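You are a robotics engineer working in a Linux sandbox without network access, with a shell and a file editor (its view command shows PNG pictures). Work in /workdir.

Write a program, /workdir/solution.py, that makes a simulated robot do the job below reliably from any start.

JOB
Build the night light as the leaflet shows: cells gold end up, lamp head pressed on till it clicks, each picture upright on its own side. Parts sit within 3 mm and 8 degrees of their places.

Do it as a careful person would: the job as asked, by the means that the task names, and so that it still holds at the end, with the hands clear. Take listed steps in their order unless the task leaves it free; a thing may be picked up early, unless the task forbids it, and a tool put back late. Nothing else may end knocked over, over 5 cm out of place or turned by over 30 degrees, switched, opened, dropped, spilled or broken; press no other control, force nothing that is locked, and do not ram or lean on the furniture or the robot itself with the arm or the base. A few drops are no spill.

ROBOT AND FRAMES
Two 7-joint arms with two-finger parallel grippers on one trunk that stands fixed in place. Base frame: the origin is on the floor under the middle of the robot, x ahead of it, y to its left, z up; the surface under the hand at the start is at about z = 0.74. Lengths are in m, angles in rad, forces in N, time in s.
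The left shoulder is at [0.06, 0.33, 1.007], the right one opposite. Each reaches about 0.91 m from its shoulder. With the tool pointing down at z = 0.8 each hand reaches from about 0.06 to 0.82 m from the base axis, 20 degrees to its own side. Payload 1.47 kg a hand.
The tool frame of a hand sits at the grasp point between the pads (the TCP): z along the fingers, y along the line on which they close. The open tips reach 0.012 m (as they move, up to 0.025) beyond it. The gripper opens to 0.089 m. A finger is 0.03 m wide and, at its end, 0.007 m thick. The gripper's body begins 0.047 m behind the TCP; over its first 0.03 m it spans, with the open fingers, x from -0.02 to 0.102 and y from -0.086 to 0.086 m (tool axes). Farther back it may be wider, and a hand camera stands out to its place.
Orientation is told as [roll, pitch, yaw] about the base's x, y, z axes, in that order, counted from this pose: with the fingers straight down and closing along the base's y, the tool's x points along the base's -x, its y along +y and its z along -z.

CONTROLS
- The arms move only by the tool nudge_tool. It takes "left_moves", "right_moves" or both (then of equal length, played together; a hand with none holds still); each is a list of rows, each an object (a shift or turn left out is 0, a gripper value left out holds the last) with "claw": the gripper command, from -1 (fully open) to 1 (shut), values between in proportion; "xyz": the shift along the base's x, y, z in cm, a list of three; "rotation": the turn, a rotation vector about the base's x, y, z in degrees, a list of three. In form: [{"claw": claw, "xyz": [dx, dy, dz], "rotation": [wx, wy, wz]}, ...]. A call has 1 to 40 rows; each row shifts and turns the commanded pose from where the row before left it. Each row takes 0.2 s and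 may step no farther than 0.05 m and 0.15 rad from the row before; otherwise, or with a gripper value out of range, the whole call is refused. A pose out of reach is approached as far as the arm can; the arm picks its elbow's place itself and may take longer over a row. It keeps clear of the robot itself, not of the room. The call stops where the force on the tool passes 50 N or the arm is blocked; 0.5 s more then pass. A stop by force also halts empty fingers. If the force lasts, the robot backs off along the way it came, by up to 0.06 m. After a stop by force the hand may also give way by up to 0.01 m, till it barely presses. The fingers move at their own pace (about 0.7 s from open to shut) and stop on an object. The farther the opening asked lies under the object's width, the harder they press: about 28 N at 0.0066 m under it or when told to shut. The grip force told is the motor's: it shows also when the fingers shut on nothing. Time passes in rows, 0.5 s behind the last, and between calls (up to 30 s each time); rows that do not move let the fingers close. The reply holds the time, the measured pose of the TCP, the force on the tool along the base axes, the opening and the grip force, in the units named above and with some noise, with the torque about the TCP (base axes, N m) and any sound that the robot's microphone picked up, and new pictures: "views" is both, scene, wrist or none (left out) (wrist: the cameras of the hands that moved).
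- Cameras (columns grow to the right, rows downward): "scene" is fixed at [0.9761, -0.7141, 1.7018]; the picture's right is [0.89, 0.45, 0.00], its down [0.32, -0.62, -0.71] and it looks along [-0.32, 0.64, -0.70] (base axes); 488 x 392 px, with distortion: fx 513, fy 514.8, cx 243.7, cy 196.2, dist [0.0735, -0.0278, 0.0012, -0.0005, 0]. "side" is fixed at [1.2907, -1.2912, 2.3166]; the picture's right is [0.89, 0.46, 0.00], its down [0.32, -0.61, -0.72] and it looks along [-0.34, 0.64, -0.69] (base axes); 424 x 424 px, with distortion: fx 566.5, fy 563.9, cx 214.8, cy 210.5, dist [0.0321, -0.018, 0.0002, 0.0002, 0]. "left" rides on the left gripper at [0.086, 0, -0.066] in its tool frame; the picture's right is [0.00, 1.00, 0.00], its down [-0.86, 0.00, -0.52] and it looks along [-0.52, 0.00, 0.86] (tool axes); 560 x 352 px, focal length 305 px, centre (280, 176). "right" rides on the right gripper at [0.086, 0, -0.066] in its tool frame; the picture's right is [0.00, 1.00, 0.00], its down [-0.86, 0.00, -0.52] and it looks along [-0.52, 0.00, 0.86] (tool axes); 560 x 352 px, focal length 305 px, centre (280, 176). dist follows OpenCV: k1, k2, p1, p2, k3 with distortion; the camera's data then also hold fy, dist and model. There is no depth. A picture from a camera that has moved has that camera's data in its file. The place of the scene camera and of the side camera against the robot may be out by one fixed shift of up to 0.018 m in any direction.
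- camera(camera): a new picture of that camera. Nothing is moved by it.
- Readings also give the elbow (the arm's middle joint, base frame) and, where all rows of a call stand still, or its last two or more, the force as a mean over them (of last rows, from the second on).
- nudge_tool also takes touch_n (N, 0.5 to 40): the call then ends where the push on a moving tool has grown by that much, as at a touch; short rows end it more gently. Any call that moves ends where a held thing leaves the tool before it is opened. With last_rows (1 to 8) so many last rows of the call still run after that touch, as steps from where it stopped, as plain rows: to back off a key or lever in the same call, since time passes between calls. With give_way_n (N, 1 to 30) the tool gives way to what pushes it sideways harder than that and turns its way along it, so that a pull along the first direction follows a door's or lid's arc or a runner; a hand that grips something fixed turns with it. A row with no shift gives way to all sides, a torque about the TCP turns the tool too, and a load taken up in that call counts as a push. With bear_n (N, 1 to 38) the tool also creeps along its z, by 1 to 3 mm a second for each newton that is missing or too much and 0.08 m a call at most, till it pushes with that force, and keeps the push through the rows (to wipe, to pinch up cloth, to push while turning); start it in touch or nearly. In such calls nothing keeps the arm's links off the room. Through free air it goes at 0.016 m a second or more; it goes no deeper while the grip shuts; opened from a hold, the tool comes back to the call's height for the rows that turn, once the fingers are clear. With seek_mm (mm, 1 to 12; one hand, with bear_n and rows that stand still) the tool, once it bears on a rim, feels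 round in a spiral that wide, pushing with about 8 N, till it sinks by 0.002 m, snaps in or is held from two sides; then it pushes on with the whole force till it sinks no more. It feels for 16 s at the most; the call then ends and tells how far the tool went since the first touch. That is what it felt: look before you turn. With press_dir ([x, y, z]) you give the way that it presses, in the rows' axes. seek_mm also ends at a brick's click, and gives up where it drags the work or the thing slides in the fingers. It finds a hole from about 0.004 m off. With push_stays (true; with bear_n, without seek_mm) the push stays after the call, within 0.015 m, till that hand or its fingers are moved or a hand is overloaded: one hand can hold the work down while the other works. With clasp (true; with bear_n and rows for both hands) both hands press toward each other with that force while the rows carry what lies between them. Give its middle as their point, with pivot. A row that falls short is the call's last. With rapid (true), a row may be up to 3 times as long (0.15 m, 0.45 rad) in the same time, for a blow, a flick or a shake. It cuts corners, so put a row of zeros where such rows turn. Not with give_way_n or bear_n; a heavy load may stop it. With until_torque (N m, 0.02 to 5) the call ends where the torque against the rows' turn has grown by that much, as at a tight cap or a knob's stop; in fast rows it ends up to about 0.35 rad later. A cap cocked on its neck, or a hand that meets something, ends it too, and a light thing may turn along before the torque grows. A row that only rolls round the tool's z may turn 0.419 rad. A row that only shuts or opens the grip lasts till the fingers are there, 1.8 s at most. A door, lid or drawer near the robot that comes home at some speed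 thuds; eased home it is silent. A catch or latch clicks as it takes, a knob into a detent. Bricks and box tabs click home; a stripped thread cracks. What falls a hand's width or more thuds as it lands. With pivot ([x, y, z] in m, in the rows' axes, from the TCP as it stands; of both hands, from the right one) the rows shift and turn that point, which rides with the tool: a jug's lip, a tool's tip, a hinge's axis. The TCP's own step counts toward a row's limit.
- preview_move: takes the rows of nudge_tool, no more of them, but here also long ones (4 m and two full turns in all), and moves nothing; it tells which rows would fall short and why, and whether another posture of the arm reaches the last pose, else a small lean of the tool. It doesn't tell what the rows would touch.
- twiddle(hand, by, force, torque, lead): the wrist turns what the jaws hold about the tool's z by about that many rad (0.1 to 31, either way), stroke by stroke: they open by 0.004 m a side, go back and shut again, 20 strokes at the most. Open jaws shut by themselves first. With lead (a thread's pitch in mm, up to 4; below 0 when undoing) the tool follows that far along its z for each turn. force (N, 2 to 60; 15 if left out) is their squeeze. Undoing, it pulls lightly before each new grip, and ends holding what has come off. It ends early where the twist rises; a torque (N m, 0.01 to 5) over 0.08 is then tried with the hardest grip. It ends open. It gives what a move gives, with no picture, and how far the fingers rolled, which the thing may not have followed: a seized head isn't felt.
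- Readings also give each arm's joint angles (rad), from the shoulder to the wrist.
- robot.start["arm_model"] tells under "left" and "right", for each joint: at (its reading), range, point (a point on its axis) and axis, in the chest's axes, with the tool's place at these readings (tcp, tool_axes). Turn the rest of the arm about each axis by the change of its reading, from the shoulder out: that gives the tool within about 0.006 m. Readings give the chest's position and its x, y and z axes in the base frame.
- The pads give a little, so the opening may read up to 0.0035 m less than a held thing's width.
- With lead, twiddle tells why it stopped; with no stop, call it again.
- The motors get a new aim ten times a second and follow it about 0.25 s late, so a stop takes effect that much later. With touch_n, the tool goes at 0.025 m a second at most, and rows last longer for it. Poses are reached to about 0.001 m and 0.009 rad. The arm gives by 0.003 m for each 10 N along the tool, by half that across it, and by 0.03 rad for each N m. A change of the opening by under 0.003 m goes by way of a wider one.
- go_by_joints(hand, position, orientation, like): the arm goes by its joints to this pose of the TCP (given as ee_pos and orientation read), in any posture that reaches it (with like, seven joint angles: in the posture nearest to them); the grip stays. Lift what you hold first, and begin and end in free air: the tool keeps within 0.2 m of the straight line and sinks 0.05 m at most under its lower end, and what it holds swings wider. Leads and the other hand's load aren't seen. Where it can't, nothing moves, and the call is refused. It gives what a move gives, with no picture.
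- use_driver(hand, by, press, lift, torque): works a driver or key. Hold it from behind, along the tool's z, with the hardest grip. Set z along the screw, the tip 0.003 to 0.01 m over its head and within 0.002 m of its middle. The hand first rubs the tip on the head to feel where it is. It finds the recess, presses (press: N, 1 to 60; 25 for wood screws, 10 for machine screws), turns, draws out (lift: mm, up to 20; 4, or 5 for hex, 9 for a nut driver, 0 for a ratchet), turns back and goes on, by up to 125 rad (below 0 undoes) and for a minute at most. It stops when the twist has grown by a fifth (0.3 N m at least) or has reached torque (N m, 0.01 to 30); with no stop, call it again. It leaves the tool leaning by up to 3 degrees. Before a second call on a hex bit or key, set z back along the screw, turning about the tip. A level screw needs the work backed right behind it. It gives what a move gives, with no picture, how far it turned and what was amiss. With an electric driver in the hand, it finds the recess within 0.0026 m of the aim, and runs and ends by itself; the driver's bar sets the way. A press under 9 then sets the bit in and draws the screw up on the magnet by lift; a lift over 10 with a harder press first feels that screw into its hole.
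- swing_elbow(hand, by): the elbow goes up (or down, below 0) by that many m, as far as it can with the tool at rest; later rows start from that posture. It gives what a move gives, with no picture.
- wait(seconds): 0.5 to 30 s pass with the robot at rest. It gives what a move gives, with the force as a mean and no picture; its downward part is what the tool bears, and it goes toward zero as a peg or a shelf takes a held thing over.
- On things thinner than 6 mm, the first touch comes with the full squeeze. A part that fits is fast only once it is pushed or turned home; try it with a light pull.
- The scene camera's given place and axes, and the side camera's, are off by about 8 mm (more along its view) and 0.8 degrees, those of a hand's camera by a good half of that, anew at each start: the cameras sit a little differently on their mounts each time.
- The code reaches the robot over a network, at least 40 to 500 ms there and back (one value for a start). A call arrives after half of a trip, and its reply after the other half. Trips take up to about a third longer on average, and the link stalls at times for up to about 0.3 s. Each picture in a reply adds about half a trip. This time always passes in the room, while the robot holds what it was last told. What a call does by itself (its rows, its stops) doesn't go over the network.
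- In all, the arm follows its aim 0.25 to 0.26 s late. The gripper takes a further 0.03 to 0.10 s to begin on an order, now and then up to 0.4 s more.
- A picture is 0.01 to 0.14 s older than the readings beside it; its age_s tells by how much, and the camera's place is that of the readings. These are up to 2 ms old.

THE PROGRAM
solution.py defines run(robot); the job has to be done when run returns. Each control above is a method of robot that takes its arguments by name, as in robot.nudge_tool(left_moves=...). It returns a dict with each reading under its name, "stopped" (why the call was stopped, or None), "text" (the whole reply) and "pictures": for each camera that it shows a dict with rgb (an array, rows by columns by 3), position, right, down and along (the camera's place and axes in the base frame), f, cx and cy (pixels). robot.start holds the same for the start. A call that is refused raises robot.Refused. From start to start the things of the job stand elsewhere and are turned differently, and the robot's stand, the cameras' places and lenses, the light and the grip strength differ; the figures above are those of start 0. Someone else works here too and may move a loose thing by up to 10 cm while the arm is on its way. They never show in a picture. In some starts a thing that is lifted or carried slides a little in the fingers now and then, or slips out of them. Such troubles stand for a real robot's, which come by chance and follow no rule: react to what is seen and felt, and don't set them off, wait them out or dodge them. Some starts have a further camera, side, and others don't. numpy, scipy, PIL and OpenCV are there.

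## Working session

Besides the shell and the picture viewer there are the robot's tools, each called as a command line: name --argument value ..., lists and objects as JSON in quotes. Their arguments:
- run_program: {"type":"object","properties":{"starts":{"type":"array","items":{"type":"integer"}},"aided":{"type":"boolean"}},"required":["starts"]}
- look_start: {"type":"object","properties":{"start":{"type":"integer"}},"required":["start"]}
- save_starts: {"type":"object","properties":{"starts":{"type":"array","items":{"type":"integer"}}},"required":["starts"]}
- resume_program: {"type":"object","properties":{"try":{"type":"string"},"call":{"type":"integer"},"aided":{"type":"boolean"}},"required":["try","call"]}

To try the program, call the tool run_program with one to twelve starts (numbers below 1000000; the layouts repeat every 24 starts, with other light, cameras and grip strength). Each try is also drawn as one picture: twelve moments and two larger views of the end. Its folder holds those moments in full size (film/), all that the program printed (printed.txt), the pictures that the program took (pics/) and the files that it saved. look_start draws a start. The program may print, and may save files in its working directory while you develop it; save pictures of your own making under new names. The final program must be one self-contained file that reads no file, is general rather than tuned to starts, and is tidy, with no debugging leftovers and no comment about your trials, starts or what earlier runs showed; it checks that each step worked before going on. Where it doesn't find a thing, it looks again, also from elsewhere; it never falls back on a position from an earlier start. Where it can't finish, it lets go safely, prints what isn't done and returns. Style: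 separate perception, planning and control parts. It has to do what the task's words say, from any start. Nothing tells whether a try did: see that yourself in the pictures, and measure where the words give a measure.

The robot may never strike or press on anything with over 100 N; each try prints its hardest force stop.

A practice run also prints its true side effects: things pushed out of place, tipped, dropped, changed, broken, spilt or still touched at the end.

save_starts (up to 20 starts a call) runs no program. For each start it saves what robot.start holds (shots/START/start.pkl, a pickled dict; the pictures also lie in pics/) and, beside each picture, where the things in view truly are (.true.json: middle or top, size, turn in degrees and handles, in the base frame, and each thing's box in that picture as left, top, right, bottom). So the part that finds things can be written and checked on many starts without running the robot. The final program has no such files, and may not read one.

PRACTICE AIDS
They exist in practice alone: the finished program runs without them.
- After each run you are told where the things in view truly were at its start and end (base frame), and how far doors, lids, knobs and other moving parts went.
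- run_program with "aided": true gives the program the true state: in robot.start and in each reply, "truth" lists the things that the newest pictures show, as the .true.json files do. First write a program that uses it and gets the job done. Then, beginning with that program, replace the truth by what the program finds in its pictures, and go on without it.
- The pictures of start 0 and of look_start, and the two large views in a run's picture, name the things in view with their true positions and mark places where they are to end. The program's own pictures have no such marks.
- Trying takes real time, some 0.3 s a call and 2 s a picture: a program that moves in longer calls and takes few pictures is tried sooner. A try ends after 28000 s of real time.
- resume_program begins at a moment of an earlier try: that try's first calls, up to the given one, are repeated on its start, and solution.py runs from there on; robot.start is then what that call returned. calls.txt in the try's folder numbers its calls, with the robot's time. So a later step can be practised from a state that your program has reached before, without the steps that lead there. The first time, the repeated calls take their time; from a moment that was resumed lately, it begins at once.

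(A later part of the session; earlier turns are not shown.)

```bash
cd /workdir; cat src/a_head.py src/b_kit.py
```

```text
"""Builds the night light kit as its leaflet shows.

The file has five parts: geometry, the kit's shapes, perception (finding the
parts in the hand cameras' pictures), planning (arm, grasp and path) and
control (moves, grips and the steps of the job).
"""
import collections
import contextlib
import functools
import itertools

import cv2
import numpy as np
from scipy.ndimage import distance_transform_edt
from scipy.spatial import cKDTree
from scipy.spatial.transform import Rotation

MM = 0.001
HANDS = ("left", "right")
X, Y, Z = np.eye(3)


# ----------------------------------------------------------------------------
# Geometry: poses are 4 x 4 matrices
# ----------------------------------------------------------------------------

def pose(position=(0, 0, 0), rotation=None):
    T = np.eye(4)
    T[:3, 3] = position
    if rotation is not None:
        T[:3, :3] = rotation
    return T


def turn(vector):
    return cv2.Rodrigues(np.asarray(vector, float))[0]


def turn_vector(R):
    return Rotation.from_matrix(R).as_rotvec()


def upright(x, y, z, yaw=0.0):
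    return pose((x, y, z), turn(Z * yaw))


def about(point, vector):
    """The turn about an axis through that point."""
    R = turn(vector)
    return pose(point - R @ point, R)


def inverse(T):
    return pose(-T[:3, :3].T @ T[:3, 3], T[:3, :3].T)


def rigid(T):
    """The pose without the rounding errors that it has gathered."""
    return None if T is None else pose(T[:3, 3], Rotation.from_matrix(T[:3, :3]).as_matrix())


def apply(T, points):
    return np.asarray(points) @ T[:3, :3].T + T[:3, 3]


def shifted(T, shift):
    T = T.copy()
    T[..., :3, 3] += shift
    return T


def yaw_of(T):
    return np.arctan2(T[1, 0] - T[0, 1], T[0, 0] + T[1, 1])


def lean_of(T):
    return np.arccos(np.clip(T[2, 2], -1, 1))


def x_upwards(T):
    """The pose turned about its own z till its x points up as far as it can."""
    return T @ upright(0, 0, 0, np.arctan2(T[2, 1], T[2, 0]))


def wrap(angle, period=2 * np.pi):
    return (angle + period / 2) % period - period / 2


def unit(v):
    return v / np.maximum(np.linalg.norm(v, axis=-1, keepdims=True), 1e-12)


def norm(v):
    return np.linalg.norm(v, axis=-1)


# ----------------------------------------------------------------------------
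# The kit: shapes (in mm, origin at the foot) and the places of its parts
# ----------------------------------------------------------------------------

TABLE = 0.74                # each hand's height error against it is measured
CORNERS = ((-1, -1), (1, -1), (1, 1), (-1, 1))
NO_SOLIDS = np.zeros(0, [("frame", float, (4, 4)), ("half", float, 3), ("round", bool)])


class Shape:
    """Solids that hide and obstruct, edges to fit, and coloured spots to search for."""

    def __init__(self, period=2 * np.pi):
        self.period = period    # turn about z after which it looks the same; 0 if round
        self.solids, self.hulls, self.spots = NO_SOLIDS, [], []
        self.motif = np.zeros((0, 3))   # points that are printed on at one end but not at the other
        self.points, self.tangents = np.zeros((0, 3)), np.zeros((0, 3))

    def box(self, xs, ys, zs, slope=0.0, is_round=False):
        low, high = np.array([xs, ys, zs], float).T * MM
        frame = pose(rotation=turn(X * slope)) @ pose((low + high) / 2)
        self.solids = np.append(self.solids, np.array((frame, np.abs(high - low) / 2, is_round), NO_SOLIDS.dtype))

    def cylinder(self, radius, zs):
        self.box((-radius, radius), (-radius, radius), zs, is_round=True)

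    def edge(self, points, tangents):
        self.points = np.vstack([self.points, np.asarray(points) * MM])
        self.tangents = np.vstack([self.tangents, unit(tangents)])

    def line(self, a, b, spacing=3.0):
        a, b = np.array(a, float), np.array(b, float)
        count = max(2, int(round(norm(b - a) / spacing)))
        self.edge(a + np.outer((np.arange(count) + 0.5) / count, b - a), np.tile(b - a, (count, 1)))

    def rectangle(self, x, y, half_x, half_y, z, trim, spacing=3.0):
        for side in (-1, 1):
            self.line((x - half_x + trim, y + side * half_y, z), (x + half_x - trim, y + side * half_y, z), spacing)
            self.line((x + side * half_x, y - half_y + trim, z), (x + side * half_x, y + half_y - trim, z), spacing)

    def circle(self, x, y, radius, z, count):
        points = ring(radius, z, count)
        self.edge(points + (x, y, 0), np.cross(Z, points))

    def outline(self, points):
        """A convex piece that is known by its outline."""
        self.hulls.append(np.asarray(points, float) * MM)

    def turned(self, profile):
        self.outline(np.vstack([ring(radius, z, 48) for radius, z in profile]))

    def spot(self, colour, points):
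        self.spots.append((colour, np.asarray(points, float).reshape(-1, 3) * MM))

    def at(self, T):
        return placed(self.solids, T)

    def middle(self):
        return (self.surface.min(0) + self.surface.max(0)) / 2

    def surface(self):
        points = []
        for frame, half, is_round in self.solids:
            spacing = 4 * MM if half.max() < 0.1 else 12 * MM
            cloud = grid(*[np.linspace(-1, 1, 2 * int(h / spacing) + 3) for h in half])
            cloud = cloud[np.abs(cloud).max(1) == 1]
            if is_round:
                cloud[:, :2] = unit(cloud[:, :2]) * np.abs(cloud[:, :2]).max(1, keepdims=True)
            points.append(apply(frame, cloud * half))
        return np.vstack(points)


def placed(solids, T):
    solids = solids.copy()
    solids["frame"] = T @ solids["frame"]
    return solids


def on_table(shape, T):
    """The pose raised or lowered till the shape touches the table."""
    return shifted(T, Z * (TABLE - apply(T, shape.surface)[:, 2].min()))


def symmetries(shape):
    """The turns about z that leave a shape looking the same."""
    return np.array([upright(0, 0, 0, yaw) for yaw in np.arange(0, 6.28, shape.period or np.pi / 12)])


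def ring(radius, z, count):
    angles = np.arange(count) * 2 * np.pi / count
    return np.c_[radius * np.cos(angles), radius * np.sin(angles), np.full(count, float(z))]


def grid(xs, ys, zs):
    return np.array(list(itertools.product(xs, ys, zs)), float)


def border(half_x, half_y, z, count=4):
    along = np.linspace(-1, 1, count)
    return np.unique(np.vstack([grid(along, (-1, 1), [1]), grid((-1, 1), along, [1])]), axis=0) * (half_x, half_y, z)


def base_shape():
    s = Shape(np.pi / 2)
    s.box((-61, 61), (-61, 61), (0, 20))
    s.cylinder(23, (20, 30))
    s.cylinder(18.5, (30, 38))
    s.rectangle(0, 0, 61, 61, 20, 8, 4)
    for a, b in CORNERS:
        s.rectangle(47 * a, 47 * b, 5.8, 5.8, 20, 1.5, 2)
    for a in (-1, 1):
        s.circle(8.6 * a, 0, 7.5, 38, 20)
    s.spot("walnut", np.vstack([grid((-30, 0, 30), (-53, 53), [20]), grid((-53, 53), (-30, 0, 30), [20]),
                                border(35, 35, 20, 3)]))
    s.spot("black", ring(11, 38, 8))
    s.spot("table", border(75, 75, 8))
    return s


def tray_shape():
    s = Shape()
    s.box((-60, 60), (-80, 80), (0, 18))
    s.rectangle(0, 0, 60, 80, 18, 10, 4)
    s.spot("beech", np.vstack([border(52, 72, 18, 5), grid([0], (-55, -28, 0, 28, 55), [18])]))
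    s.spot("table", border(74, 94, 8))
    return s


def rack_shape():
    s = Shape(np.pi)
    s.box((-55, 55), (-80, 80), (0, 30))
    s.rectangle(0, 0, 55, 80, 30, 10, 4)
    s.spot("beech", border(48, 73, 30, 5))
    s.spot("table", border(70, 95, 10))
    return s


def cell_shape():
    s = Shape(0)
    s.cylinder(7, (0, 48.5))
    s.turned([(6.6, 0), (7.1, 0.7), (7.1, 47.8), (6.7, 48.5)])
    s.turned([(2.5, 48.5), (2.5, 50)])
    s.circle(0, 0, 7.1, 32.2, 20)
    s.circle(0, 0, 6.8, 48.5, 20)
    s.spot("gold", np.vstack([ring(4, 46, 3), grid([0], [0], (36, 40, 44))]))
    s.spot("black", grid([0], [0], (4, 12, 20, 27)))
    return s


def post_shape():
    """Origin at the shoulder over the tenon; the grooves face +x and +y."""
    s, half = Shape(), 8.8
    s.box((-9, 9), (-9, 9), (0, 110))
    s.box((-5, 5), (-5, 5), (-13, 0))
    s.cylinder(3.8, (110, 119))
    s.turned([(3.4, 110.3), (3.4, 116.8), (2, 119)])
    s.rectangle(0, 0, 5, 5, -12.5, 1, 1.3)
    for a, b in CORNERS:
        s.line((a * half, b * half, 2), (a * half, b * half, 108), 6)
    for order, side in itertools.product(([0, 1, 2], [1, 0, 2]), (-1, 1)):
        for ends, spacing in ((((half, 2.15, 8), (half, 2.15, 108)), 8), (((half, 3, 110), (half, 8, 110)), 1.5),
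                              (((-half, 0, 110), (-half, 8, 110)), 1.5), (((half, 6, 0), (half, 8, 0)), 1),
                              (((-half, 6, 0), (-half, 8, 0)), 1)):
            s.line(*(np.array(ends) * (1, side, 1))[:, order], spacing)
    s.spot("walnut", np.vstack([border(6, 6, 107, 2), grid([0], [0], range(-6, 100, 17))]))
    s.spot("beech", (0, 0, 117))
    return s


def panel_shape(colour, motif=()):
    s = Shape(np.pi)
    s.motif = np.array([(side * x, 0, z) for x, z in motif for side in (-1, 1)]) * MM
    s.box((-42, 42), (-1.5, 1.5), (0, 109))
    s.outline(grid((-42, 42), (-1.5, 1.5), (0, 109)))
    for x, z in itertools.product((-42, 42), (0, 109)):
        s.line((x, -1.1, z), (x, 1.1, z), 0.5)
    s.spot(colour, np.vstack([grid((-34, -17, 0, 17, 34), [0], (6, 95, 104)), grid((-36, 36), [0], (30, 55, 80))]))
    return s


def lamp_shape():
    s = Shape(0)
    s.cylinder(23, (0, 63))
    s.turned([(22.9, 0), (22.9, 50.4), (20, 58.1), (14, 62)])
    s.spot("milk", np.vstack([ring(13, 58, 8), [(0, 0, 60)], ring(10, 35, 4)]))
    s.spot("table", ring(38, 35, 12))
    return s


def frame_shape():
    s = Shape(np.pi / 2)
    for side in (-1, 1):
        s.box((-61, 61), (30 * side, 61 * side), (0, 11))
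        s.box((30 * side, 61 * side), (-30, 30), (0, 11))
    s.rectangle(0, 0, 61, 61, 11, 8, 4)
    s.rectangle(0, 0, 30, 30, 11, 3, 3)
    for a, b in CORNERS:
        s.circle(47 * a, 47 * b, 4, 11, 10)
    s.spot("walnut", np.vstack([grid((-30, 0, 30), (-53, -38, 38, 53), [11]),
                                grid((-53, -38, 38, 53), (-30, 0, 30), [11])]))
    s.spot("table", np.vstack([border(18, 18, 5, 3), border(73, 73, 5, 3)]))
    return s


def roof_shape():
    s = Shape(np.pi / 2)
    s.box((-42, 42), (-42, 42), (10, 14))
    s.box((-29, 29), (-29, 29), (0, 20))
    s.box((-17, 17), (-17, 17), (20, 28))
    s.cylinder(8.7, (28, 47))
    s.outline(np.vstack([grid((-42, 42), (-42, 42), (10.4, 13.1)), grid((-10, 10), (-10, 10), [30])]))
    s.turned([(8.7, 30.3), (8.7, 45), (7.2, 46.5)])
    s.spot("red", np.vstack([border(36, 36, 16), border(25, 25, 22, 3)]))
    s.spot("gold", ring(2.5, 46, 3))
    s.spot("table", border(52, 52, 6))
    return s


def leaflet_shape():
    """Origin at the middle of its front edge."""
    s, slope = Shape(), np.radians(60)
    sheet = turn(X * slope).T
    s.box((-212, 212), (0, 307), (-12, 0), slope=slope)
    s.box((-212, 212), (120, 200), (0, 180))
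    for a, b in (((-210, 0), (210, 0)), ((-210, 0), (-210, 305)), ((210, 0), (210, 305)), ((-210, 305), (210, 305))):
        s.line((*a, 0) @ sheet, (*b, 0) @ sheet, 12)
    for side in (-1, 1):
        s.line((102 + 34 * side, 20, 0) @ sheet, (102 + 34 * side, 80, 0) @ sheet, 5)
        s.line((72, 50 + 34 * side, 0) @ sheet, (132, 50 + 34 * side, 0) @ sheet, 5)
    s.spot("print", np.vstack([grid((84, 120), (32, 50, 68), [0]), grid((-120, -103, -86), (45, 70), [0]),
                               grid((-175, -152, -130), [218], [0])]) @ sheet)
    s.spot("paper", np.vstack([grid((-185, -155, -50, 0, 50, 155, 185), (25, 70), [0]),
                               grid((-105, 0, 105), (130, 230), [0])]) @ sheet)
    return s


def seat(x, y, z, quarters=0):
    return upright(x * MM, y * MM, z * MM, quarters * np.pi / 2)


PANEL_COLOURS = {"star": "yellow", "cloud": "green", "moon": "blue", "cat": "pink"}
PANEL_MOTIFS = {"star": ((0, 72), (10, 68), (20, 28)), "cloud": ((8, 72), (20, 63)),
                "moon": ((0, 34), (4, 35)), "cat": ((22, 76), (2, 32))}

# Where the holders keep the parts.
TRAY_CELLS = [seat(x, -55, 6) for x in (-30, 30)]
TRAY_POSTS = [seat(-30, 0, 19), seat(30, 0, 19), seat(-30, 55, 19, -1), seat(30, 55, 19, 1)]
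RACK_SLOTS = [seat(0, y, 6) for y in (-60, -20, 20, 60)]

# Where the leaflet puts them on the base, whose red tab points to -y.
BASE_TAB = grid((-6, 0, 6), [-63.3], [13]) * MM
CELL_PLACES = [seat(x, 0, 20) for x in (-8.6, 8.6)]
LAMP_PLACE = seat(0, 0, 30)
POST_PLACES = [seat(47 * a, 47 * b, 20, k) for k, (a, b) in enumerate(CORNERS)]
PANEL_PLACES = {"star": seat(-47, 0, 20, 3), "cloud": seat(0, 47, 20, 2),
                "moon": seat(47, 0, 20, 1), "cat": seat(0, -47, 20, 0)}
FRAME_PLACE = seat(0, 0, 130)
ROOF_PLACE = seat(0, 0, 131)


class Thing:
    """A body in the room. With a parent it rides on that, at the pose local."""

    def __init__(self, name, shape, local=None, parent=None):
        self.name, self.shape = name, shape
        self.kind = name.split()[-1]
        self.parent, self.children, self.last_seen = None, [], None
        self.attach(parent, local)

    def attach(self, parent, local):
        if self.parent:
            self.parent.children.remove(self)
        self.parent, self.local = parent, rigid(local)
        if parent:
            parent.children.append(self)

    def lose(self):
        if self.pose is not None:
            self.last_seen = self.pose
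        self.attach(None, None)

    @property
    def pose(self):
        if self.parent is None:
            return self.local
        return None if self.parent.pose is None else self.parent.pose @ self.local

    @pose.setter
    def pose(self, T):
        self.local = rigid(T if self.parent is None else inverse(self.parent.pose) @ T)

    @property
    def middle(self):
        return apply(self.pose, self.shape.middle)

    @property
    def root(self):
        return self.parent.root if self.parent else self

    def family(self):
        """Itself and all that rides on it, each with its pose relative to it."""
        members = [(self, np.eye(4))]
        for child in self.children:
            members += [(thing, child.local @ T) for thing, T in child.family()]
        return members

    def solids(self):
        return self.shape.at(self.pose)

    def top(self):
        return max(apply(thing.pose, thing.shape.surface)[:, 2].max() for thing, _ in self.family())


def solids_of(things):
    return np.concatenate([NO_SOLIDS] + [thing.solids() for thing in things], dtype=NO_SOLIDS.dtype)


class Kit:
    """All things of the job. A pose of None means not found yet."""

    def __init__(self):
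        self.base = Thing("base", base_shape())
        self.tray = Thing("post holder", tray_shape())
        self.rack = Thing("panel holder", rack_shape())
        self.lamp = Thing("lamp", lamp_shape())
        self.frame = Thing("top frame", frame_shape())
        self.roof = Thing("roof", roof_shape())
        self.leaflet = Thing("leaflet", leaflet_shape())
        self.cells = [Thing("cell", cell_shape(), T, self.tray) for T in TRAY_CELLS]
        self.posts = [Thing("post", post_shape(), T, self.tray) for T in TRAY_POSTS]
        self.panels = {name: Thing(name + " panel", panel_shape("picture"), T, self.rack)
                       for name, T in zip(PANEL_COLOURS, RACK_SLOTS)}
        self.loose = [self.base, self.tray, self.rack, self.frame, self.roof, self.lamp, self.leaflet]
        self.parts = self.cells + [self.lamp] + self.posts + list(self.panels.values()) + [self.frame, self.roof]
        self.things = [self.base, self.tray, self.rack, self.leaflet] + self.parts

    def known(self):
        return [thing for thing in self.things if thing.pose is not None]

    def places_of(self, part):
        """The vacant places that suit a part, on the base and in its holder, each as the holder and a pose on that."""
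        places = [(self.base, T) for parts, places in self.steps() for other, T in zip(parts, places) if other.name == part.name]
        places += {"cell": [(self.tray, T) for T in TRAY_CELLS], "panel": [(self.rack, T) for T in RACK_SLOTS],
                   "post": [(self.tray, T @ seat(0, 0, 0, k)) for T in TRAY_POSTS for k in range(4)]}.get(part.kind, [])
        feet = np.array([other.pose[:3, 3] for other in self.known() if other.kind == part.kind and other is not part])
        return [(holder, T) for holder, T in places if np.all(norm(feet.reshape(-1, 3) - (holder.pose @ T)[:3, 3]) > 8 * MM)]

    def missing(self):
        """For each step that is not done, the parts that are not on the base."""
        steps = [[part for part in parts if part.parent is not self.base] for parts, _ in self.steps()]
        return [parts for parts in steps if parts]

    def steps(self):
        """The leaflet's steps, each with its parts and their places on the base."""
        panels, places = [self.panels[name] for name in PANEL_PLACES], list(PANEL_PLACES.values())
        return [(self.cells, CELL_PLACES), ([self.lamp], [LAMP_PLACE]), (self.posts, POST_PLACES),
                (panels[:2], places[:2]), (panels[2:], places[2:]),
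                ([self.frame], [FRAME_PLACE]), ([self.roof], [ROOF_PLACE])]


def finger_reach(gap):
    """How far the fingertips stand out beyond the TCP at this opening."""
    return np.interp(gap, (0, 0.02, 0.044, 0.067, 0.089), (0.025, 0.0248, 0.023, 0.0187, 0.012))


@functools.cache
def finger_shape(gap, opening=None):
    """The fingers in the tool frame; with an opening, the room that they take from gap up to that."""
    s, tip, inner, outer = Shape(), finger_reach(gap) / MM, gap / 2 / MM, (opening or gap) / 2 / MM
    for side in (-1, 1):
        s.box((-15.5, 15.5), (side * inner, side * (outer + 6.5)), (tip - 48, tip))
        s.box((-11, 11), (side * inner, side * (outer + 13)), (tip - 38, tip - 12))
        s.box((-14, 14), (side * inner, side * (outer + 21)), (tip - 56, tip - 37))
    return s


@functools.cache
def hand_shape(gap):
    """The hand without its fingers, in the tool frame."""
    s, link = Shape(), 52 + 34 * gap / 0.089
    s.box((-20, 29), (-50, 50), (-80, -44))
    s.box((-31, 35), (-50, 50), (-147, -80))
    s.cylinder(42, (-290, -147))
    s.box((-8, 8), (-link, link), (-86, -32))
    s.box((69, 111), (-14, 14), (-98, -58))
    s.box((35, 80), (-6, 6), (-124, -88))
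    s.box((-58, -31), (-26, 26), (-119, -76))
    return s
```

```bash
cd /workdir; sed -n 1,330p src/c_see.py
```

```text
# ----------------------------------------------------------------------------
# Perception
# ----------------------------------------------------------------------------

CAMERA_MOUNT = pose((0.0863, 0, -0.066), np.array([[0, 1, 0], [-0.8557, 0, -0.5174], [-0.5174, 0, 0.8557]]).T)

# Mean and spread of log(G), log(R/G) and log(B/G), each against the table's.
COLOURS = {
    "table": [((-0.12, 0.005, -0.008), (0.26, 0.025, 0.025))],
    "paper": [((-0.08, 0.07, -0.07), (0.2, 0.035, 0.03))],
    "milk": [((0.25, 0.1, -0.1), (0.2, 0.04, 0.04))],
    "walnut": [((-0.8, 0.34, -0.235), (0.24, 0.06, 0.06))],
    "beech": [((-0.27, 0.26, -0.295), (0.27, 0.04, 0.05))],
    "black": [((-1.6, 0.08, -0.01), (0.65, 0.09, 0.07))],
    "red": [((-0.95, 0.82, -0.12), (0.3, 0.15, 0.08)), ((-0.35, 0.48, -0.02), (0.3, 0.14, 0.06))],
    "print": [((-1.35, 0.65, -0.17), (0.35, 0.25, 0.1))],
    "gold": [((-0.15, 0.28, -0.8), (0.42, 0.07, 0.22)), ((-0.6, 0.35, -1.25), (0.4, 0.07, 0.25))],
    "yellow": [((-0.05, 0.19, -0.6), (0.35, 0.04, 0.1))],
    "green": [((-0.25, -0.25, -0.21), (0.4, 0.06, 0.05))],
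    "blue": [((-0.65, -0.17, 0.38), (0.35, 0.08, 0.08))],
    "pink": [((-0.17, 0.32, -0.01), (0.35, 0.06, 0.06))],
}
COLOURS["picture"] = [model for colour in PANEL_COLOURS.values() for model in COLOURS[colour]]

FOUND = 0.55        # the confidence that a search has to reach
MADE_OUT = 0.66     # the same for a part that may lie in any way
IN_PLACE = 0.62     # the support that a thing has where it is thought to be


class Camera:
    """What is learnt about a hand camera: how it sits on its mount, and how its arm's readings are off."""

    def __init__(self):
        self.error = np.zeros(9)    # shift and turn on the mount, shift in the room
        self.calibrated = False

    @property
    def offset(self):
        return self.error[6:]


class View:
    """One picture of a hand camera."""

    def __init__(self, picture, camera, gap):
        axes = np.c_[picture["right"], picture["down"], picture["along"]]
        self.stated = pose(picture["position"], Rotation.from_matrix(axes).as_matrix())
        self.camera, self.finger_shape = camera, finger_shape(gap)
        self.focal = picture["f"]
        self.centre = np.array([picture["cx"], picture["cy"]]) - 0.5
        self.image = cv2.GaussianBlur(picture["rgb"].astype(np.float32), (0, 0), 0.6)
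        self.size = np.array(self.image.shape[1::-1])
        self.tints, self.level = self.against_table()
        self.cache = {}

    def against_table(self):
        """Colours as logarithms relative to the table, which is the commonest pale grey."""
        log = np.log(cv2.GaussianBlur(self.image, (0, 0), 0.8) + 4)
        tints = np.dstack([log[..., 1], log[..., 0] - log[..., 1], log[..., 2] - log[..., 1]])
        few = tints[::3, ::3].reshape(-1, 3)
        pale = few[(np.abs(few[:, 1]) < 0.17) & (np.abs(few[:, 2]) < 0.17)]
        if len(pale) < 100:
            pale = few
        pale = pale[pale[:, 0] > np.percentile(pale[:, 0], 90) - 0.55]
        grey = np.median(pale, axis=0)
        for _ in range(4):
            cooler = pale[:, 1] - pale[:, 2] < grey[1] - grey[2] + 0.03
            grey = np.median(pale[cooler], axis=0)
        return tints - grey.astype(np.float32), float(np.exp(grey[0]))

    @property
    def pose(self):
        error = self.camera.error
        return shifted(self.stated @ pose(error[:3], turn(error[3:6])), error[6:])

    @property
    def tool(self):
        return shifted(self.stated @ inverse(CAMERA_MOUNT), self.camera.offset)

    def project(self, points):
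        local = apply(inverse(self.pose), points)
        return local[..., :2] / np.maximum(local[..., 2:], 0.01) * self.focal + self.centre

    def inside(self, pixels, margin=3):
        return np.all((pixels > margin) & (pixels < self.size - 1 - margin), axis=-1)

    def fingers(self):
        return self.finger_shape.at(self.tool)

    def covered(self, solids, grow=2 * MM):
        """For each pixel, 1 if it shows one of the solids."""
        mask = np.zeros(self.size[::-1], np.float32)
        for frame, half, is_round in solids:
            corners = grid(*[(-1, 1)] * 3) if not is_round else np.vstack([ring(1, z, 12) for z in (-1, 1)])
            pixels = self.project(apply(frame, corners * (half + grow)))
            cv2.fillConvexPoly(mask, cv2.convexHull(np.int32(np.clip(pixels, -4000, 4000))), 1)
        return mask

    def clear(self):
        return 1 - self.covered(self.fingers())

    def distances(self, colour):
        return np.array([(((self.tints - np.float32(mean)) / np.float32(spread)) ** 2).sum(-1)
                         for mean, spread in COLOURS[colour]])

    def likeness(self, colour):
        """For each pixel, from 0 to 1, how well it suits the colour."""
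        if colour not in self.cache:
            self.cache[colour] = 1 / (1 + (self.distances(colour).min(0) / 8) ** 2)
        return self.cache[colour]

    def chances(self):
        """For each colour and pixel, the chance that it has this colour and not another one."""
        densities = {}
        for colour in set(COLOURS) - {"picture"}:
            volumes = np.float32([np.prod(spread) for _, spread in COLOURS[colour]])[:, None, None]
            densities[colour] = ((1 + self.distances(colour) / 8) ** -5.5 / np.sqrt(volumes)).max(0)
        total = sum(densities.values()) + 0.04
        return {colour: np.float16(density / total) for colour, density in densities.items()}

    def slopes(self, blur):
        """The structure tensor of the colour image, with gradients relative to the table's brightness."""
        if blur not in self.cache:
            image = cv2.GaussianBlur(self.image, (0, 0), blur) * (max(blur, 1.0) / self.level)
            gx, gy = (cv2.Sobel(image, cv2.CV_32F, *order, scale=1 / 8) for order in ((1, 0), (0, 1)))
            self.cache[blur] = np.dstack([(gx * gx).sum(-1), (gx * gy).sum(-1), (gy * gy).sum(-1)])
        return self.cache[blur]


def lookup(image, pixels, method=cv2.INTER_LINEAR):
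    flat = np.float32(pixels).reshape(-1, 2)
    padded = np.resize(flat, (-(-max(len(flat), 1) // 1024), 1024, 2))
    values = cv2.remap(image, padded, None, method)
    return values.reshape(-1, *image.shape[2:])[:len(flat)].reshape(*pixels.shape[:-1], *image.shape[2:])


def hidden(points, eye, solids, grow):
    """Which points a solid, grown by that much, hides from the eye."""
    if not len(points) or not len(solids):
        return np.zeros(len(points), bool)
    middle = points.mean(0)
    sight, away = middle - eye, solids["frame"][:, :3, 3] - eye
    aside = norm(away - np.outer(np.clip(away @ sight / (sight @ sight), 0, 1), sight))
    solids = solids[aside < norm(solids["half"]) + norm(points - middle).max() + 2 * abs(grow)]
    R, centre, size = solids["frame"][:, :3, :3], solids["frame"][:, None, :3, 3], solids["half"][:, None] + grow
    start, ray = (points - centre) @ R, (eye - points) @ R
    ray[np.abs(ray) < 1e-9] = 1e-9
    first, second = (-size - start) / ray, (size - start) / ray
    enter, leave = np.minimum(first, second).max(-1), np.maximum(first, second).min(-1)
    start, ray, is_round = start[..., :2], ray[..., :2], solids["round"][:, None]
    a, b = (ray ** 2).sum(-1), (start * ray).sum(-1)
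    root = np.sqrt(np.maximum(b * b - a * ((start ** 2).sum(-1) - size[..., 0] ** 2), 0))
    enter = np.where(is_round, np.maximum(enter, (-b - root) / a), enter)
    leave = np.where(is_round, np.minimum(leave, (-b + root) / a), leave)
    return ((leave > np.maximum(enter, 0)) & (enter < 1)).any(0)


def within(points, solids):
    """Which points lie inside a solid."""
    inside = np.zeros(points.shape[:-1], bool)
    for frame, half, is_round in solids:
        near = np.all(np.abs(points - np.float32(frame[:3, 3])) < np.abs(frame[:3, :3]) @ half, axis=-1)
        local = apply(inverse(frame), points[near])
        inside[near] |= np.all(np.abs(local) < half, axis=-1) & (~is_round | (norm(local[:, :2]) < half[0]))
    return inside


def outline_samples(view, corners):
    """Points and directions along the outline of a convex piece as the view sees it."""
    pixels = view.project(corners)
    order = cv2.convexHull(np.float32(pixels), returnPoints=False)[:, 0]
    order = np.r_[order, order[0]]
    way = np.r_[0, np.cumsum(norm(np.diff(pixels[order], axis=0)))]
    count = int(np.clip(way[-1] / 4, 10, 200))
    at = (np.arange(count) + 0.5) * way[-1] / count
    side = np.searchsorted(way, at) - 1
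    a, b = corners[order[side]], corners[order[side + 1]]
    share = (at - way[side]) / (way[side + 1] - way[side])
    near, far = (np.maximum(apply(inverse(view.pose), p)[:, 2], 0.01) for p in (a, b))
    share = share * near / (share * near + (1 - share) * far)
    return a + share[:, None] * (b - a), unit(b - a)


class Eyes:
    """Finds and measures the kit's things in views."""

    def __init__(self, kit):
        self.kit = kit

    # What should be visible

    def in_sight(self, view, thing, points, own=True):
        """Which of the thing's points are in the picture and not hidden."""
        eye = view.pose[:3, 3]
        seen = view.inside(view.project(points))
        others = solids_of(other for other in self.kit.known() if other is not thing)
        ahead = points + unit(eye - points) * 2 * MM
        for solids, grow, start in ((view.fingers(), 1.5 * MM, points), (others, 0.4 * MM, ahead),
                                    (thing.solids() if own else NO_SOLIDS, -0.4 * MM, points)):
            seen[seen] = ~hidden(start[seen], eye, solids, grow)
        return seen

    def edges(self, view, thing, family=True):
        """Visible edge points of a thing and the edges' normals in the picture."""
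        points, tangents = [np.zeros((0, 3))], [np.zeros((0, 3))]
        for member in [m for m, _ in thing.family()] if family else [thing]:
            T, shape = member.pose, member.shape
            groups = [(apply(T, shape.points), shape.tangents @ T[:3, :3].T, True)]
            groups += [(*outline_samples(view, apply(T, hull)), False) for hull in shape.hulls]
            for p, t, own in groups:
                seen = self.in_sight(view, member, p, own)
                points.append(p[seen])
                tangents.append(t[seen])
        points, tangents = np.vstack(points), np.vstack(tangents)
        along = unit(view.project(points + tangents * 1e-4) - view.project(points))
        return points, np.c_[along[:, 1], -along[:, 0]]

    # What the pictures show there

    @staticmethod
    def measure(view, points, normals, reach):
        """For each edge point, how many pixels along its normal the picture's edge lies, and how strong that is."""
        steps = np.arange(-np.ceil(reach) - 1, np.ceil(reach) + 1.01, 0.5)
        line = view.project(points)[:, None] + normals[:, None] * steps[:, None]
        along = np.c_[-normals[:, 1], normals[:, 0]][:, None]
        profile = sum(lookup(view.image, line + k * along, cv2.INTER_CUBIC) for k in (-1, 0, 1)) / 3
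        slope = norm(profile[:, 2:] - profile[:, :-2]) / view.level
        before, here, after = slope[:, :-2], slope[:, 1:-1], slope[:, 2:]
        steps = steps[2:-2]
        merit = np.where((here >= before) & (here > after), np.sqrt(here) * np.exp(-0.5 * (steps / reach) ** 2), 0)
        pick = np.arange(len(points)), merit.argmax(1)
        fine = 0.25 * (before[pick] - after[pick]) / np.minimum(before[pick] - 2 * here[pick] + after[pick], -1e-6)
        return steps[pick[1]] + np.clip(fine, -0.3, 0.3), np.where(merit[pick] > 0, here[pick], 0)

    def support(self, views, thing, slack=None):
        """The share of the visible edge that the pictures confirm, and the number of points."""
        good = count = 0
        for view in views:
            points, normals = self.edges(view, thing)
            shift, strength = self.measure(view, points, normals, 2)
            close = np.abs(shift) < (slack or (1.1 if view.camera.calibrated else 2.5))
            good += np.sum(close * np.clip(strength / 0.05 - 0.4, 0, 1))
            count += len(points)
        return good / max(count, 1), count

    def colour_match(self, views, thing, colour=None):
        """How well the thing's own spots have their colour (or the one given); None if they are out of sight."""
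        values = []
        for view in views:
            for own_colour, points in thing.shape.spots:
                if own_colour != "table":
                    points = apply(thing.pose, points)
                    points = points[self.in_sight(view, thing, points, own=False)]
                    values += list(lookup(view.likeness(colour or own_colour), view.project(points)))
        return float(np.mean(values)) if len(values) >= 3 else None

    # Fitting

    def scan(self, views, thing, frame, spans, blur, caution=0.001):
        """Moves the thing to the best of a grid of shifts and turns, given in that frame.

        caution: how many edge points each millimetre or degree of change has to gain.
        """
        trials = np.array(list(itertools.product(*spans)), float)
        turns = Rotation.from_rotvec(trials[:, 3:]).as_matrix().astype(np.float32)
        score = np.zeros(len(trials))
        for view in views:
            points, normals = self.edges(view, thing)
            thin = slice(None, None, len(points) // 250 + 1)
            local, (nx, ny) = np.float32(apply(inverse(frame), points[thin])), np.float32(normals[thin].T)
            moved = local @ turns.transpose(0, 2, 1) + np.float32(trials[:, None, :3])
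            xx, xy, yy = np.moveaxis(lookup(view.slopes(blur), view.project(apply(frame, moved))), -1, 0)
            across = np.maximum(xx * nx * nx + 2 * xy * nx * ny + yy * ny * ny, 0)
            slope = np.sqrt(across) * across / (xx + yy + 1e-9)
            score += (slope / (slope + 0.04)).sum(1) * (len(points) / max(len(local), 1))
        best = trials[np.argmax(score - caution * (norm(trials[:, :3]) / MM + np.degrees(norm(trials[:, 3:]))))]
        thing.pose = frame @ pose(best[:3], turn(best[3:])) @ inverse(frame) @ thing.pose

    def fit(self, views, priors, cameras=None, reaches=(3, 2, 1.5, 1.5), sightings=None):
        """Least-squares fit of things' poses (and cameras' errors) to the edges in the views.

        priors: for each thing its likeliest pose, a frame, and six spreads of shift and turn in that frame.
        cameras: for each camera to be calibrated its nine spreads.
        sightings: for pairs of a view and a thing, a pose in the camera's frame to fit to instead of the picture.
        """
        cameras = cameras or {}
        spread = np.maximum(np.concatenate([p[2] for p in priors.values()] + list(cameras.values())), 1e-7)
        first = dict(zip(cameras, range(6 * len(priors), len(spread), 9)))
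        for reach in reaches:
            state = []
            for thing, (likeliest, frame, _) in priors.items():
                D = inverse(frame) @ thing.pose @ inverse(likeliest) @ frame
                state += [D[:3, 3], turn_vector(D[:3, :3])]
            state = np.concatenate(state + [camera.error for camera in cameras])
            rows, shifts, trust = [np.zeros((0, len(spread)))], [[]], [[]]
            for view, (k, (thing, (_, frame, _))) in itertools.product(views, enumerate(priors.items())):
                if sightings is not None and (view, thing) not in sightings:
                    continue
                eye, (points, normals) = view.pose, self.edges(view, thing)
                if sightings is None:
                    shift, strength = self.measure(view, points, normals, reach)
                else:
                    sighted = view.project(apply(eye @ sightings[view, thing] @ inverse(thing.pose), points))
                    shift, strength = ((sighted - view.project(points)) * normals).sum(1), np.ones(len(points))
                local = apply(inverse(eye), points)
                pull = np.c_[normals, -(normals * local[:, :2]).sum(1) / local[:, 2]] * view.focal / local[:, 2:]
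                room = pull @ eye[:3, :3].T
                own = room @ frame[:3, :3]
                row = np.zeros((len(points), len(spread)))
                row[:, 6 * k:6 * k + 6] = np.c_[own, np.cross(apply(inverse(frame), points) - state[6 * k:6 * k + 3], own)]
                if view.camera in first:
                    row[:, first[view.camera]:first[view.camera] + 9] = -np.c_[pull, np.cross(local, pull), room]
                rows.append(row * spread)
                shifts.append(shift)
                trust.append(np.clip(strength / 0.08 - 0.25, 0, 1))
            rows, shifts, trust = np.vstack(rows), np.concatenate(shifts), np.concatenate(trust)
            step = np.zeros(len(spread))
            for width in (0.5, 0.3, 0.22, 0.22):
                weight = trust / (1 + ((shifts - rows @ step) / (width * reach)) ** 2) / 0.8 ** 2
                step = np.linalg.solve(rows.T @ (rows * weight[:, None]) + np.eye(len(step)),
                                       rows.T @ (weight * shifts) - state / spread)
            state = state + step * spread
            for k, (thing, (likeliest, frame, _)) in enumerate(priors.items()):
                change = state[6 * k:6 * k + 6]
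                thing.pose = frame @ pose(change[:3], turn(change[3:])) @ inverse(frame) @ likeliest
            for camera, k in first.items():
                camera.error = state[k:k + 9]
```

```bash
cd /workdir; sed -n 331,640p src/c_see.py
```

```text
    @staticmethod
    def resting(thing):
        """The prior of a thing that rests on the table."""
        turnable = thing.shape.period or lean_of(thing.pose) > 0.1
        return thing.pose, pose(thing.middle), np.array([0.01, 0.01, 0, 0, 0, 0.1 if turnable else 0])

    def locate(self, views, thing, reach=6 * MM, turned=0.09):
        """Measures a thing on the table whose place is roughly known."""
        for shift, angle, blur in ((reach, turned, 1.6), (reach / 3, turned / 3, 0.8)):
            shifts = np.linspace(-shift, shift, 9)
            _, frame, spread = self.resting(thing)
            angles = np.linspace(-angle, angle, 7) if spread[5] else [0]
            self.scan(views, thing, frame, [shifts, shifts, [0], [0], [0], angles], blur)
        self.fit(views, {thing: self.resting(thing)})

    def refit(self, views, thing, enough=IN_PLACE):
        """Measures a thing that should not have moved. Returns its support, or None if too little of it is in sight."""
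        before = thing.pose
        self.fit(views, {thing: self.resting(thing)}, reaches=(4, 3, 2, 1.5))
        support, count = self.support(views, thing)
        if support < enough and count > 30:
            thing.pose = before
            self.locate(views, thing)
            support, count = self.support(views, thing)
        log("follow", thing.name, (thing.pose - before)[:3, 3] * 1000, np.degrees(wrap(yaw_of(thing.pose) - yaw_of(before))), support, count)
        if support < enough or count <= 30:
            thing.pose = before
        return support if count > 30 else None

    def sighting(self, view, thing):
        """The thing's pose in the camera's frame, by this view alone; None if that does not show it well."""
        before, eye = thing.pose, view.pose
        sight = unit(before[:3, 3] - eye[:3, 3])
        side = unit(np.cross(eye[:3, 1], sight))
        frame = pose(before[:3, 3], np.c_[side, np.cross(sight, side), sight])
        for reach, count, angles, blur in ((18 * MM, 19, [0], 1.6), (3 * MM, 7, (-0.02, 0, 0.02), 0.8)):
            shifts = np.linspace(-reach, reach, count)
            self.scan([view], thing, frame, [shifts, shifts, 1.5 * shifts[::2], [0], [0], angles], blur)
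        self.fit([view], {thing: (thing.pose, frame, np.array([0.003, 0.003, 0.005, 0.02, 0.02, 0.02]))})
        support, count = self.support([view], thing, slack=1.1)
        seen, thing.pose = inverse(eye) @ thing.pose, before
        return seen if support > 0.6 and count > 60 else None

    def calibrate(self, views, things, spreads):
        """Fits the cameras' errors and the things' poses together. Returns the support in the worst view."""
        pairs = [(view, thing) for view in views for thing in things if len(self.edges(view, thing)[0]) > 60]
        sightings = {pair: seen for pair in pairs if (seen := self.sighting(*pair)) is not None}
        for options in ({"reaches": (40, 20, 10, 6), "sightings": sightings}, {}):
            self.fit(views, {thing: self.resting(thing) for thing in things}, spreads, **options)
        for camera in spreads:
            camera.calibrated = True
        return min(max(self.support([view], thing)[0] for other, thing in pairs if other is view) for view, _ in pairs)

    def in_hand(self, view, part, pads):
        """Measures how a held part sits between the pads, and returns the support for that.

        It mostly slides along its own z. Other changes count only if they explain the picture clearly better.
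        """
        before = part.pose
        across = pads[:3, 1]
        along = unit(before[:3, 2] - across * (across @ before[:3, 2])) if abs(across @ before[:3, 2]) < 0.7 else pads[:3, 2]
        frame = pose(pads[:3, 3], np.c_[np.cross(across, along), across, along])
        slides, best = np.arange(-18, 12, 0.5) * MM, (-1, before)
        for shifts, angles, spread, handicap in (
                ([0], [0], (0.0004, 0.0003, 0.001, 0.003, 0.002, 0.005), 0),
                (np.arange(-6, 6.1) * MM, np.arange(-0.2, 0.21, 0.0125), (0.001, 0.0005, 0.001, 0.02, 0.02, 0.01), 0.12)):
            part.pose = before
            self.scan([view], part, frame, [shifts, [0], slides[::1 + bool(handicap)], [0], angles, [0]], 0.8, 0.35)
            self.fit([view], {part: (part.pose, frame, np.array(spread))}, reaches=(3, 2, 1.5))
            support = self.support([view], part)[0]
            if support - handicap > best[0]:
                best = support, part.pose
            if support > 0.8:
                break
        support, part.pose = best
        return support

    def height_in_place(self, views, part):
        """How far a part stands above its place, and the support for that."""
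        seated = part.pose
        self.scan(views, part, seated, [[0], [0], np.arange(0, 36) * MM, [0], [0], [0]], 0.8, 0.35)
        spread = np.array([0.0005, 0.0005, 0.0005, 0.01, 0.01, 0.01 if part.shape.period else 0])
        self.fit(views, {part: (part.pose, part.pose, spread)})
        return (part.pose - seated)[2, 3], self.support(views, part)[0]

    def confidence(self, views, thing):
        """From 0 to 1, how surely the views show the thing where it is thought to be; None if they can't tell."""
        edge, count = self.support(views, thing)
        matches = [self.colour_match(views, member) for member, _ in thing.family()]
        riders = [match for match in matches[1:] if match is not None]
        matches = [match for match in [matches[0], np.mean(riders) if riders else None] if match is not None]
        return None if count < 20 or not matches else float(np.sqrt(edge * np.mean(matches)))

    # Searching

    def candidates(self, views, thing, centre, radius, count=4):
        """Upright poses near centre at which the colours suit the thing, best first."""
        cell, pad = 4 * MM, 66 if thing is self.kit.leaflet else 34
        size = 2 * int(radius / cell) + 1
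        steps = (np.arange(size + 2 * pad) - pad - size // 2) * cell
        ground = np.dstack(np.meshgrid(centre[0] + steps, centre[1] + steps, indexing="ij") + (np.zeros((len(steps),) * 2),))
        spots = {}
        for member, T in thing.family():
            for colour, points in member.shape.spots:
                spots.setdefault(colour, []).extend(apply(T, points))
        layers = {}

        def layer(colour, height):
            if (colour, height) not in layers:
                total, weight = 0.15, 0.5
                for view in views:
                    pixels = view.project(ground + Z * (TABLE + height * 2 * cell))
                    clear = lookup(view.clear, pixels)
                    total, weight = total + clear * lookup(view.likeness(colour), pixels), weight + clear
                layers[colour, height] = total / weight
            return layers[colour, height]

        yaws = np.arange(0, max(thing.shape.period, 0.01), np.radians(7.5))
        scores = np.ones((len(yaws), size, size), np.float32)
        shares = {colour: np.sqrt(len(points)) for colour, points in spots.items()}
        for k, yaw in enumerate(yaws):
            for colour, points in spots.items():
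                cells = np.round(apply(upright(0, 0, 0, yaw), points) / (cell, cell, 2 * cell)).astype(int)
                mean = sum(layer(colour, h)[pad + i:pad + i + size, pad + j:pad + j + size] for i, j, h in cells) / len(cells)
                scores[k] *= mean ** (shares[colour] / sum(shares.values()))
        found = []
        for _ in range(count):
            k, i, j = np.unravel_index(np.argmax(scores), scores.shape)
            found.append(upright(*ground[pad + i, pad + j, :2], TABLE, yaws[k]))
            alike = np.abs(wrap(yaws - yaws[k], max(thing.shape.period, 0.01))) < 0.3
            scores[alike, max(i - 3, 0):i + 4, max(j - 3, 0):j + 4] = 0
        return found

    def search(self, views, thing, centre, radius):
        """Looks for a thing on the table. Leaves it at the best pose and returns the confidence in that."""
        results = []
        for candidate in self.candidates(views, thing, centre, radius):
            thing.pose = candidate
            self.locate(views, thing, reach=9 * MM, turned=0.12)
            results.append((self.confidence(views, thing) or 0.0, thing.pose))
            if results[-1][0] > 0.8:
                break
        confidence, thing.pose = max(results, key=lambda result: result[0])
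        return confidence

    # Searching for a part that has fallen

    def evidence(self, views, colour, cover, voxels):
        """For each voxel, from 0 to 1, how well the views agree that something unknown of that colour is there.

        cover: the colour of what may hide it.
        """
        known = self.kit.known()
        alike = [thing for thing in known if thing is self.kit.leaflet or colour in dict(thing.shape.spots)]
        total, weight = 0.3 * np.log(0.1), 0.3
        for view in views:
            likeness = np.maximum(0.75 * view.chances[colour] + 0.25 * view.likeness(colour), 0.5 * view.chances[cover])
            likeness *= 1 - 0.55 * view.covered(solids_of(alike))
            telling = view.clear * np.maximum(1 - 0.7 * view.covered(solids_of(known)), likeness)
            pixels = view.project(voxels)
            total, weight = total + lookup(telling * np.log(likeness + 0.04), pixels), weight + lookup(telling, pixels)
        return np.exp(total / weight)

    def guesses(self, views, part, centre, radius, count=8):
        """Poses of any kind at which the colours suit the part, best first."""
        cell, random = 4 * MM, np.random.default_rng(0)
        corner = np.r_[centre[:2] - radius, TABLE - 2 * MM]
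        size = np.array([2 * radius / cell, 2 * radius / cell, 48], int)
        voxels = np.float32(corner + cell * np.moveaxis(np.indices(size), 0, -1))
        vacant = ~within(voxels, solids_of(self.kit.known())) & (voxels[..., 2] > TABLE)
        spots = [(self.evidence(views, colour, part.shape.spots[0][0], voxels) * vacant, points - part.shape.middle)
                 for colour, points in part.shape.spots if colour != "table"]
        rests = np.float32(0.6 + 0.4 * np.exp(-(distance_transform_edt(vacant) / 5) ** 2))
        feet = (part.shape.surface - part.shape.middle)[np.argmax(grid(*[(-1, 1)] * 3) @ part.shape.surface.T, axis=1)]

        def score(positions, turns):
            matrices, origins = np.float32(turns.as_matrix().transpose(0, 2, 1)), np.float32((positions - corner) / cell + 0.5)

            def at(field, points):
                cells = np.int16(np.float32(points / cell) @ matrices + origins[:, None])
                return field[tuple(np.moveaxis(np.clip(cells, 0, size - 1), -1, 0))]

            total = at(rests, feet).max(1)
            for evidence, points in spots:
                total *= (at(evidence, points).mean(1) + 0.02) ** (len(points) / sum(len(other) for _, other in spots))
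            return total

        evidence, points = spots[0]
        chance = np.float64(evidence.ravel()) ** 4
        turns = Rotation.from_quat(random.normal(size=(150000, 4)))
        positions = random.choice(voxels.reshape(-1, 3), len(turns), p=chance / chance.sum())
        positions = positions - turns.apply(random.choice(points, len(turns)))
        best = np.argsort(-score(positions, turns))[:400]
        positions, turns = positions[best], turns[best]
        for scale in np.geomspace(1, 0.15, 12):
            jitter = random.normal(size=(len(best), 40, 6)) * scale * (np.arange(40) > 0)[:, None]
            positions = (positions[:, None] + 6 * MM * jitter[..., :3]).reshape(-1, 3)
            turns = Rotation.from_rotvec(0.15 * jitter[..., 3:].reshape(-1, 3)) * turns[np.repeat(np.arange(len(best)), 40)]
            scores = score(positions, turns).reshape(-1, 40)
            keep = scores.argmax(1) + 40 * np.arange(len(best))
            positions, turns = positions[keep], turns[keep]
        found = []
        for k in np.argsort(-scores.max(1)):
            T = pose(positions[k], turns[k].as_matrix())
            if all(norm((T - other)[:3, 3]) > 20 * MM or abs(T[:3, 2] @ other[:3, 2]) < 0.9 for other in found):
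                found.append(T)
                log("guess", T[:3, 3], T[:3, 2], scores[k].max())
                if len(found) == count:
                    break
        return [T @ pose(-part.shape.middle) for T in found]

    def snug(self, views, part, rough=False):
        """Fits a part that may lie in any way. Returns the confidence in the result."""
        spin = float(part.shape.period > 0)
        for shift, angle, blur in ((6 * MM, 0.1, 1.6), (2 * MM, 0.03, 0.8))[not rough:]:
            shifts, angles, stay = np.linspace(-shift, shift, 7), np.linspace(-angle, angle, 5), [0]
            for spans in ([shifts, shifts, shifts, stay, stay, stay], [shifts[1::2]] * 3 + [angles, angles, np.unique(angles[::2] * spin)]):
                self.scan(views, part, pose(part.middle, part.pose[:3, :3]), spans, blur)
        spread = np.array([0.003, 0.003, 0.003, 0.05, 0.05, 0.2 * spin])
        self.fit(views, {part: (part.pose, pose(part.middle, part.pose[:3, :3]), spread)})
        buried = within(apply(part.pose, part.shape.surface), solids_of(other for other in self.kit.known() if other is not part))
        sunk = apply(part.pose, part.shape.surface)[:, 2].min() < TABLE - 4 * MM
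        return 0.0 if buried.mean() > 0.35 or sunk else self.confidence(views, part) or 0.0

    def make_out(self, views, part):
        """Fits a part from a near pose, trying it either way round. Returns the confidence in the result."""
        rolls, results = (0, 0.52, 1.05) if part.kind == "post" else [0], []
        poses = [part.pose @ about(part.shape.middle, Y * flip) @ upright(0, 0, 0, roll) for flip in (0, np.pi) for roll in rolls]
        for part.pose in poses:
            confidence = self.snug(views, part, rough=True)
            if part.kind == "post":
                self.find_grooves(views, part, presumed=0)
                confidence = self.snug(views, part)
            motif = apply(part.pose, part.shape.motif)
            plain = [value for view in views for value in lookup(view.likeness(part.shape.spots[0][0]), view.project(
                motif[self.in_sight(view, part, motif, own=False)]))]
            merit = confidence - 0.3 * np.mean(plain or 0) + 0.3 * part.pose[2, 2] * (part.kind == "frame")
            results.append((merit, confidence, part.pose))
        log("made out", [round(r[0], 2) for r in results])
        _, confidence, part.pose = max(results, key=lambda result: result[0])
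        return confidence

    def search_fallen(self, views, part, centre, radius):
        """Poses at which a part that may lie in any way seems to be, best first."""
        results = []
        for part.pose in self.guesses(views, part, centre, radius):
            if part.kind == "post":
                part.pose = x_upwards(part.pose)
            confidence = self.snug(views, part, rough=True)
            results.append((self.make_out(views, part) if confidence > 0.42 else confidence, part.pose))
            log("fallen", part.middle, part.pose[:3, 2], confidence, results[-1][0])
            if results[-1][0] > 0.76:
                break
        part.attach(None, None)
        return [T for confidence, T in sorted(results, key=lambda result: -result[0]) if confidence > 0.5]

    def settle(self, part):
        """Puts a part's model exactly into the place, or flat on the table, where it nearly is."""
        if not part.shape.period:
            part.pose = x_upwards(part.pose)
        options = [(holder, place @ turned) for holder, place in self.kit.places_of(part) for turned in symmetries(part.shape)]
        for up in np.vstack([np.eye(3), -np.eye(3)]) @ part.pose[:3, :3].T:
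            if up[2] > 0.9:
                level = about(part.middle, np.cross(up, Z)) @ part.pose
                options.append((None, on_table(part.shape, level)))
        points = part.shape.surface * ((1, 1, 1) if part.shape.period else (0, 0, 1))
        for holder, local in options:
            apart = apply(holder.pose @ local if holder else local, points) - apply(part.pose, points)
            if norm(apart).max() < 3 * MM:
                part.attach(holder, local)
                return

    # Telling like things apart

    def find_tab(self, views):
        """Turns the base's model so that its red tab is where the pictures show it."""
        base, scores = self.kit.base, []
        poses = base.pose @ symmetries(base.shape)
        for base.pose in poses:
            points = apply(base.pose, BASE_TAB)
            red = np.concatenate([lookup(view.likeness("red"), view.project(points[self.in_sight(view, base, points)]))
                                  for view in views])
            scores.append(red.sum() / (len(red) + 1) + self.support(views, base)[0])
        log("tab", scores)
        base.pose = poses[np.argmax(scores)]

    def sort_panels(self, views):
        """Names the panels by their colours."""
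        panels = list(self.kit.panels.values())
        match = np.array([[self.colour_match(views, panel, colour) or 0 for panel in panels] for colour in PANEL_COLOURS.values()])
        order = max(itertools.permutations(range(4)), key=lambda order: match[range(4), order].sum())
        log("colours", match[range(4), order])
        for (name, colour), k in zip(PANEL_COLOURS.items(), order):
            self.kit.panels[name] = panels[k]
            panels[k].name, panels[k].shape = name + " panel", panel_shape(colour, PANEL_MOTIFS[name])

    def find_grooves(self, views, post, presumed=15):
        """Turns a post's model so that its grooves are where the pictures show them."""
        scores, poses = [], [post.pose @ seat(0, 0, 0, quarters) for quarters in range(4)]
        for post.pose in poses:
            support, count = self.support(views, post)
            scores.append((support - 0.65) * count + presumed * (not scores))
        log("grooves", np.round(scores))
        post.pose = poses[np.argmax(scores)]
```

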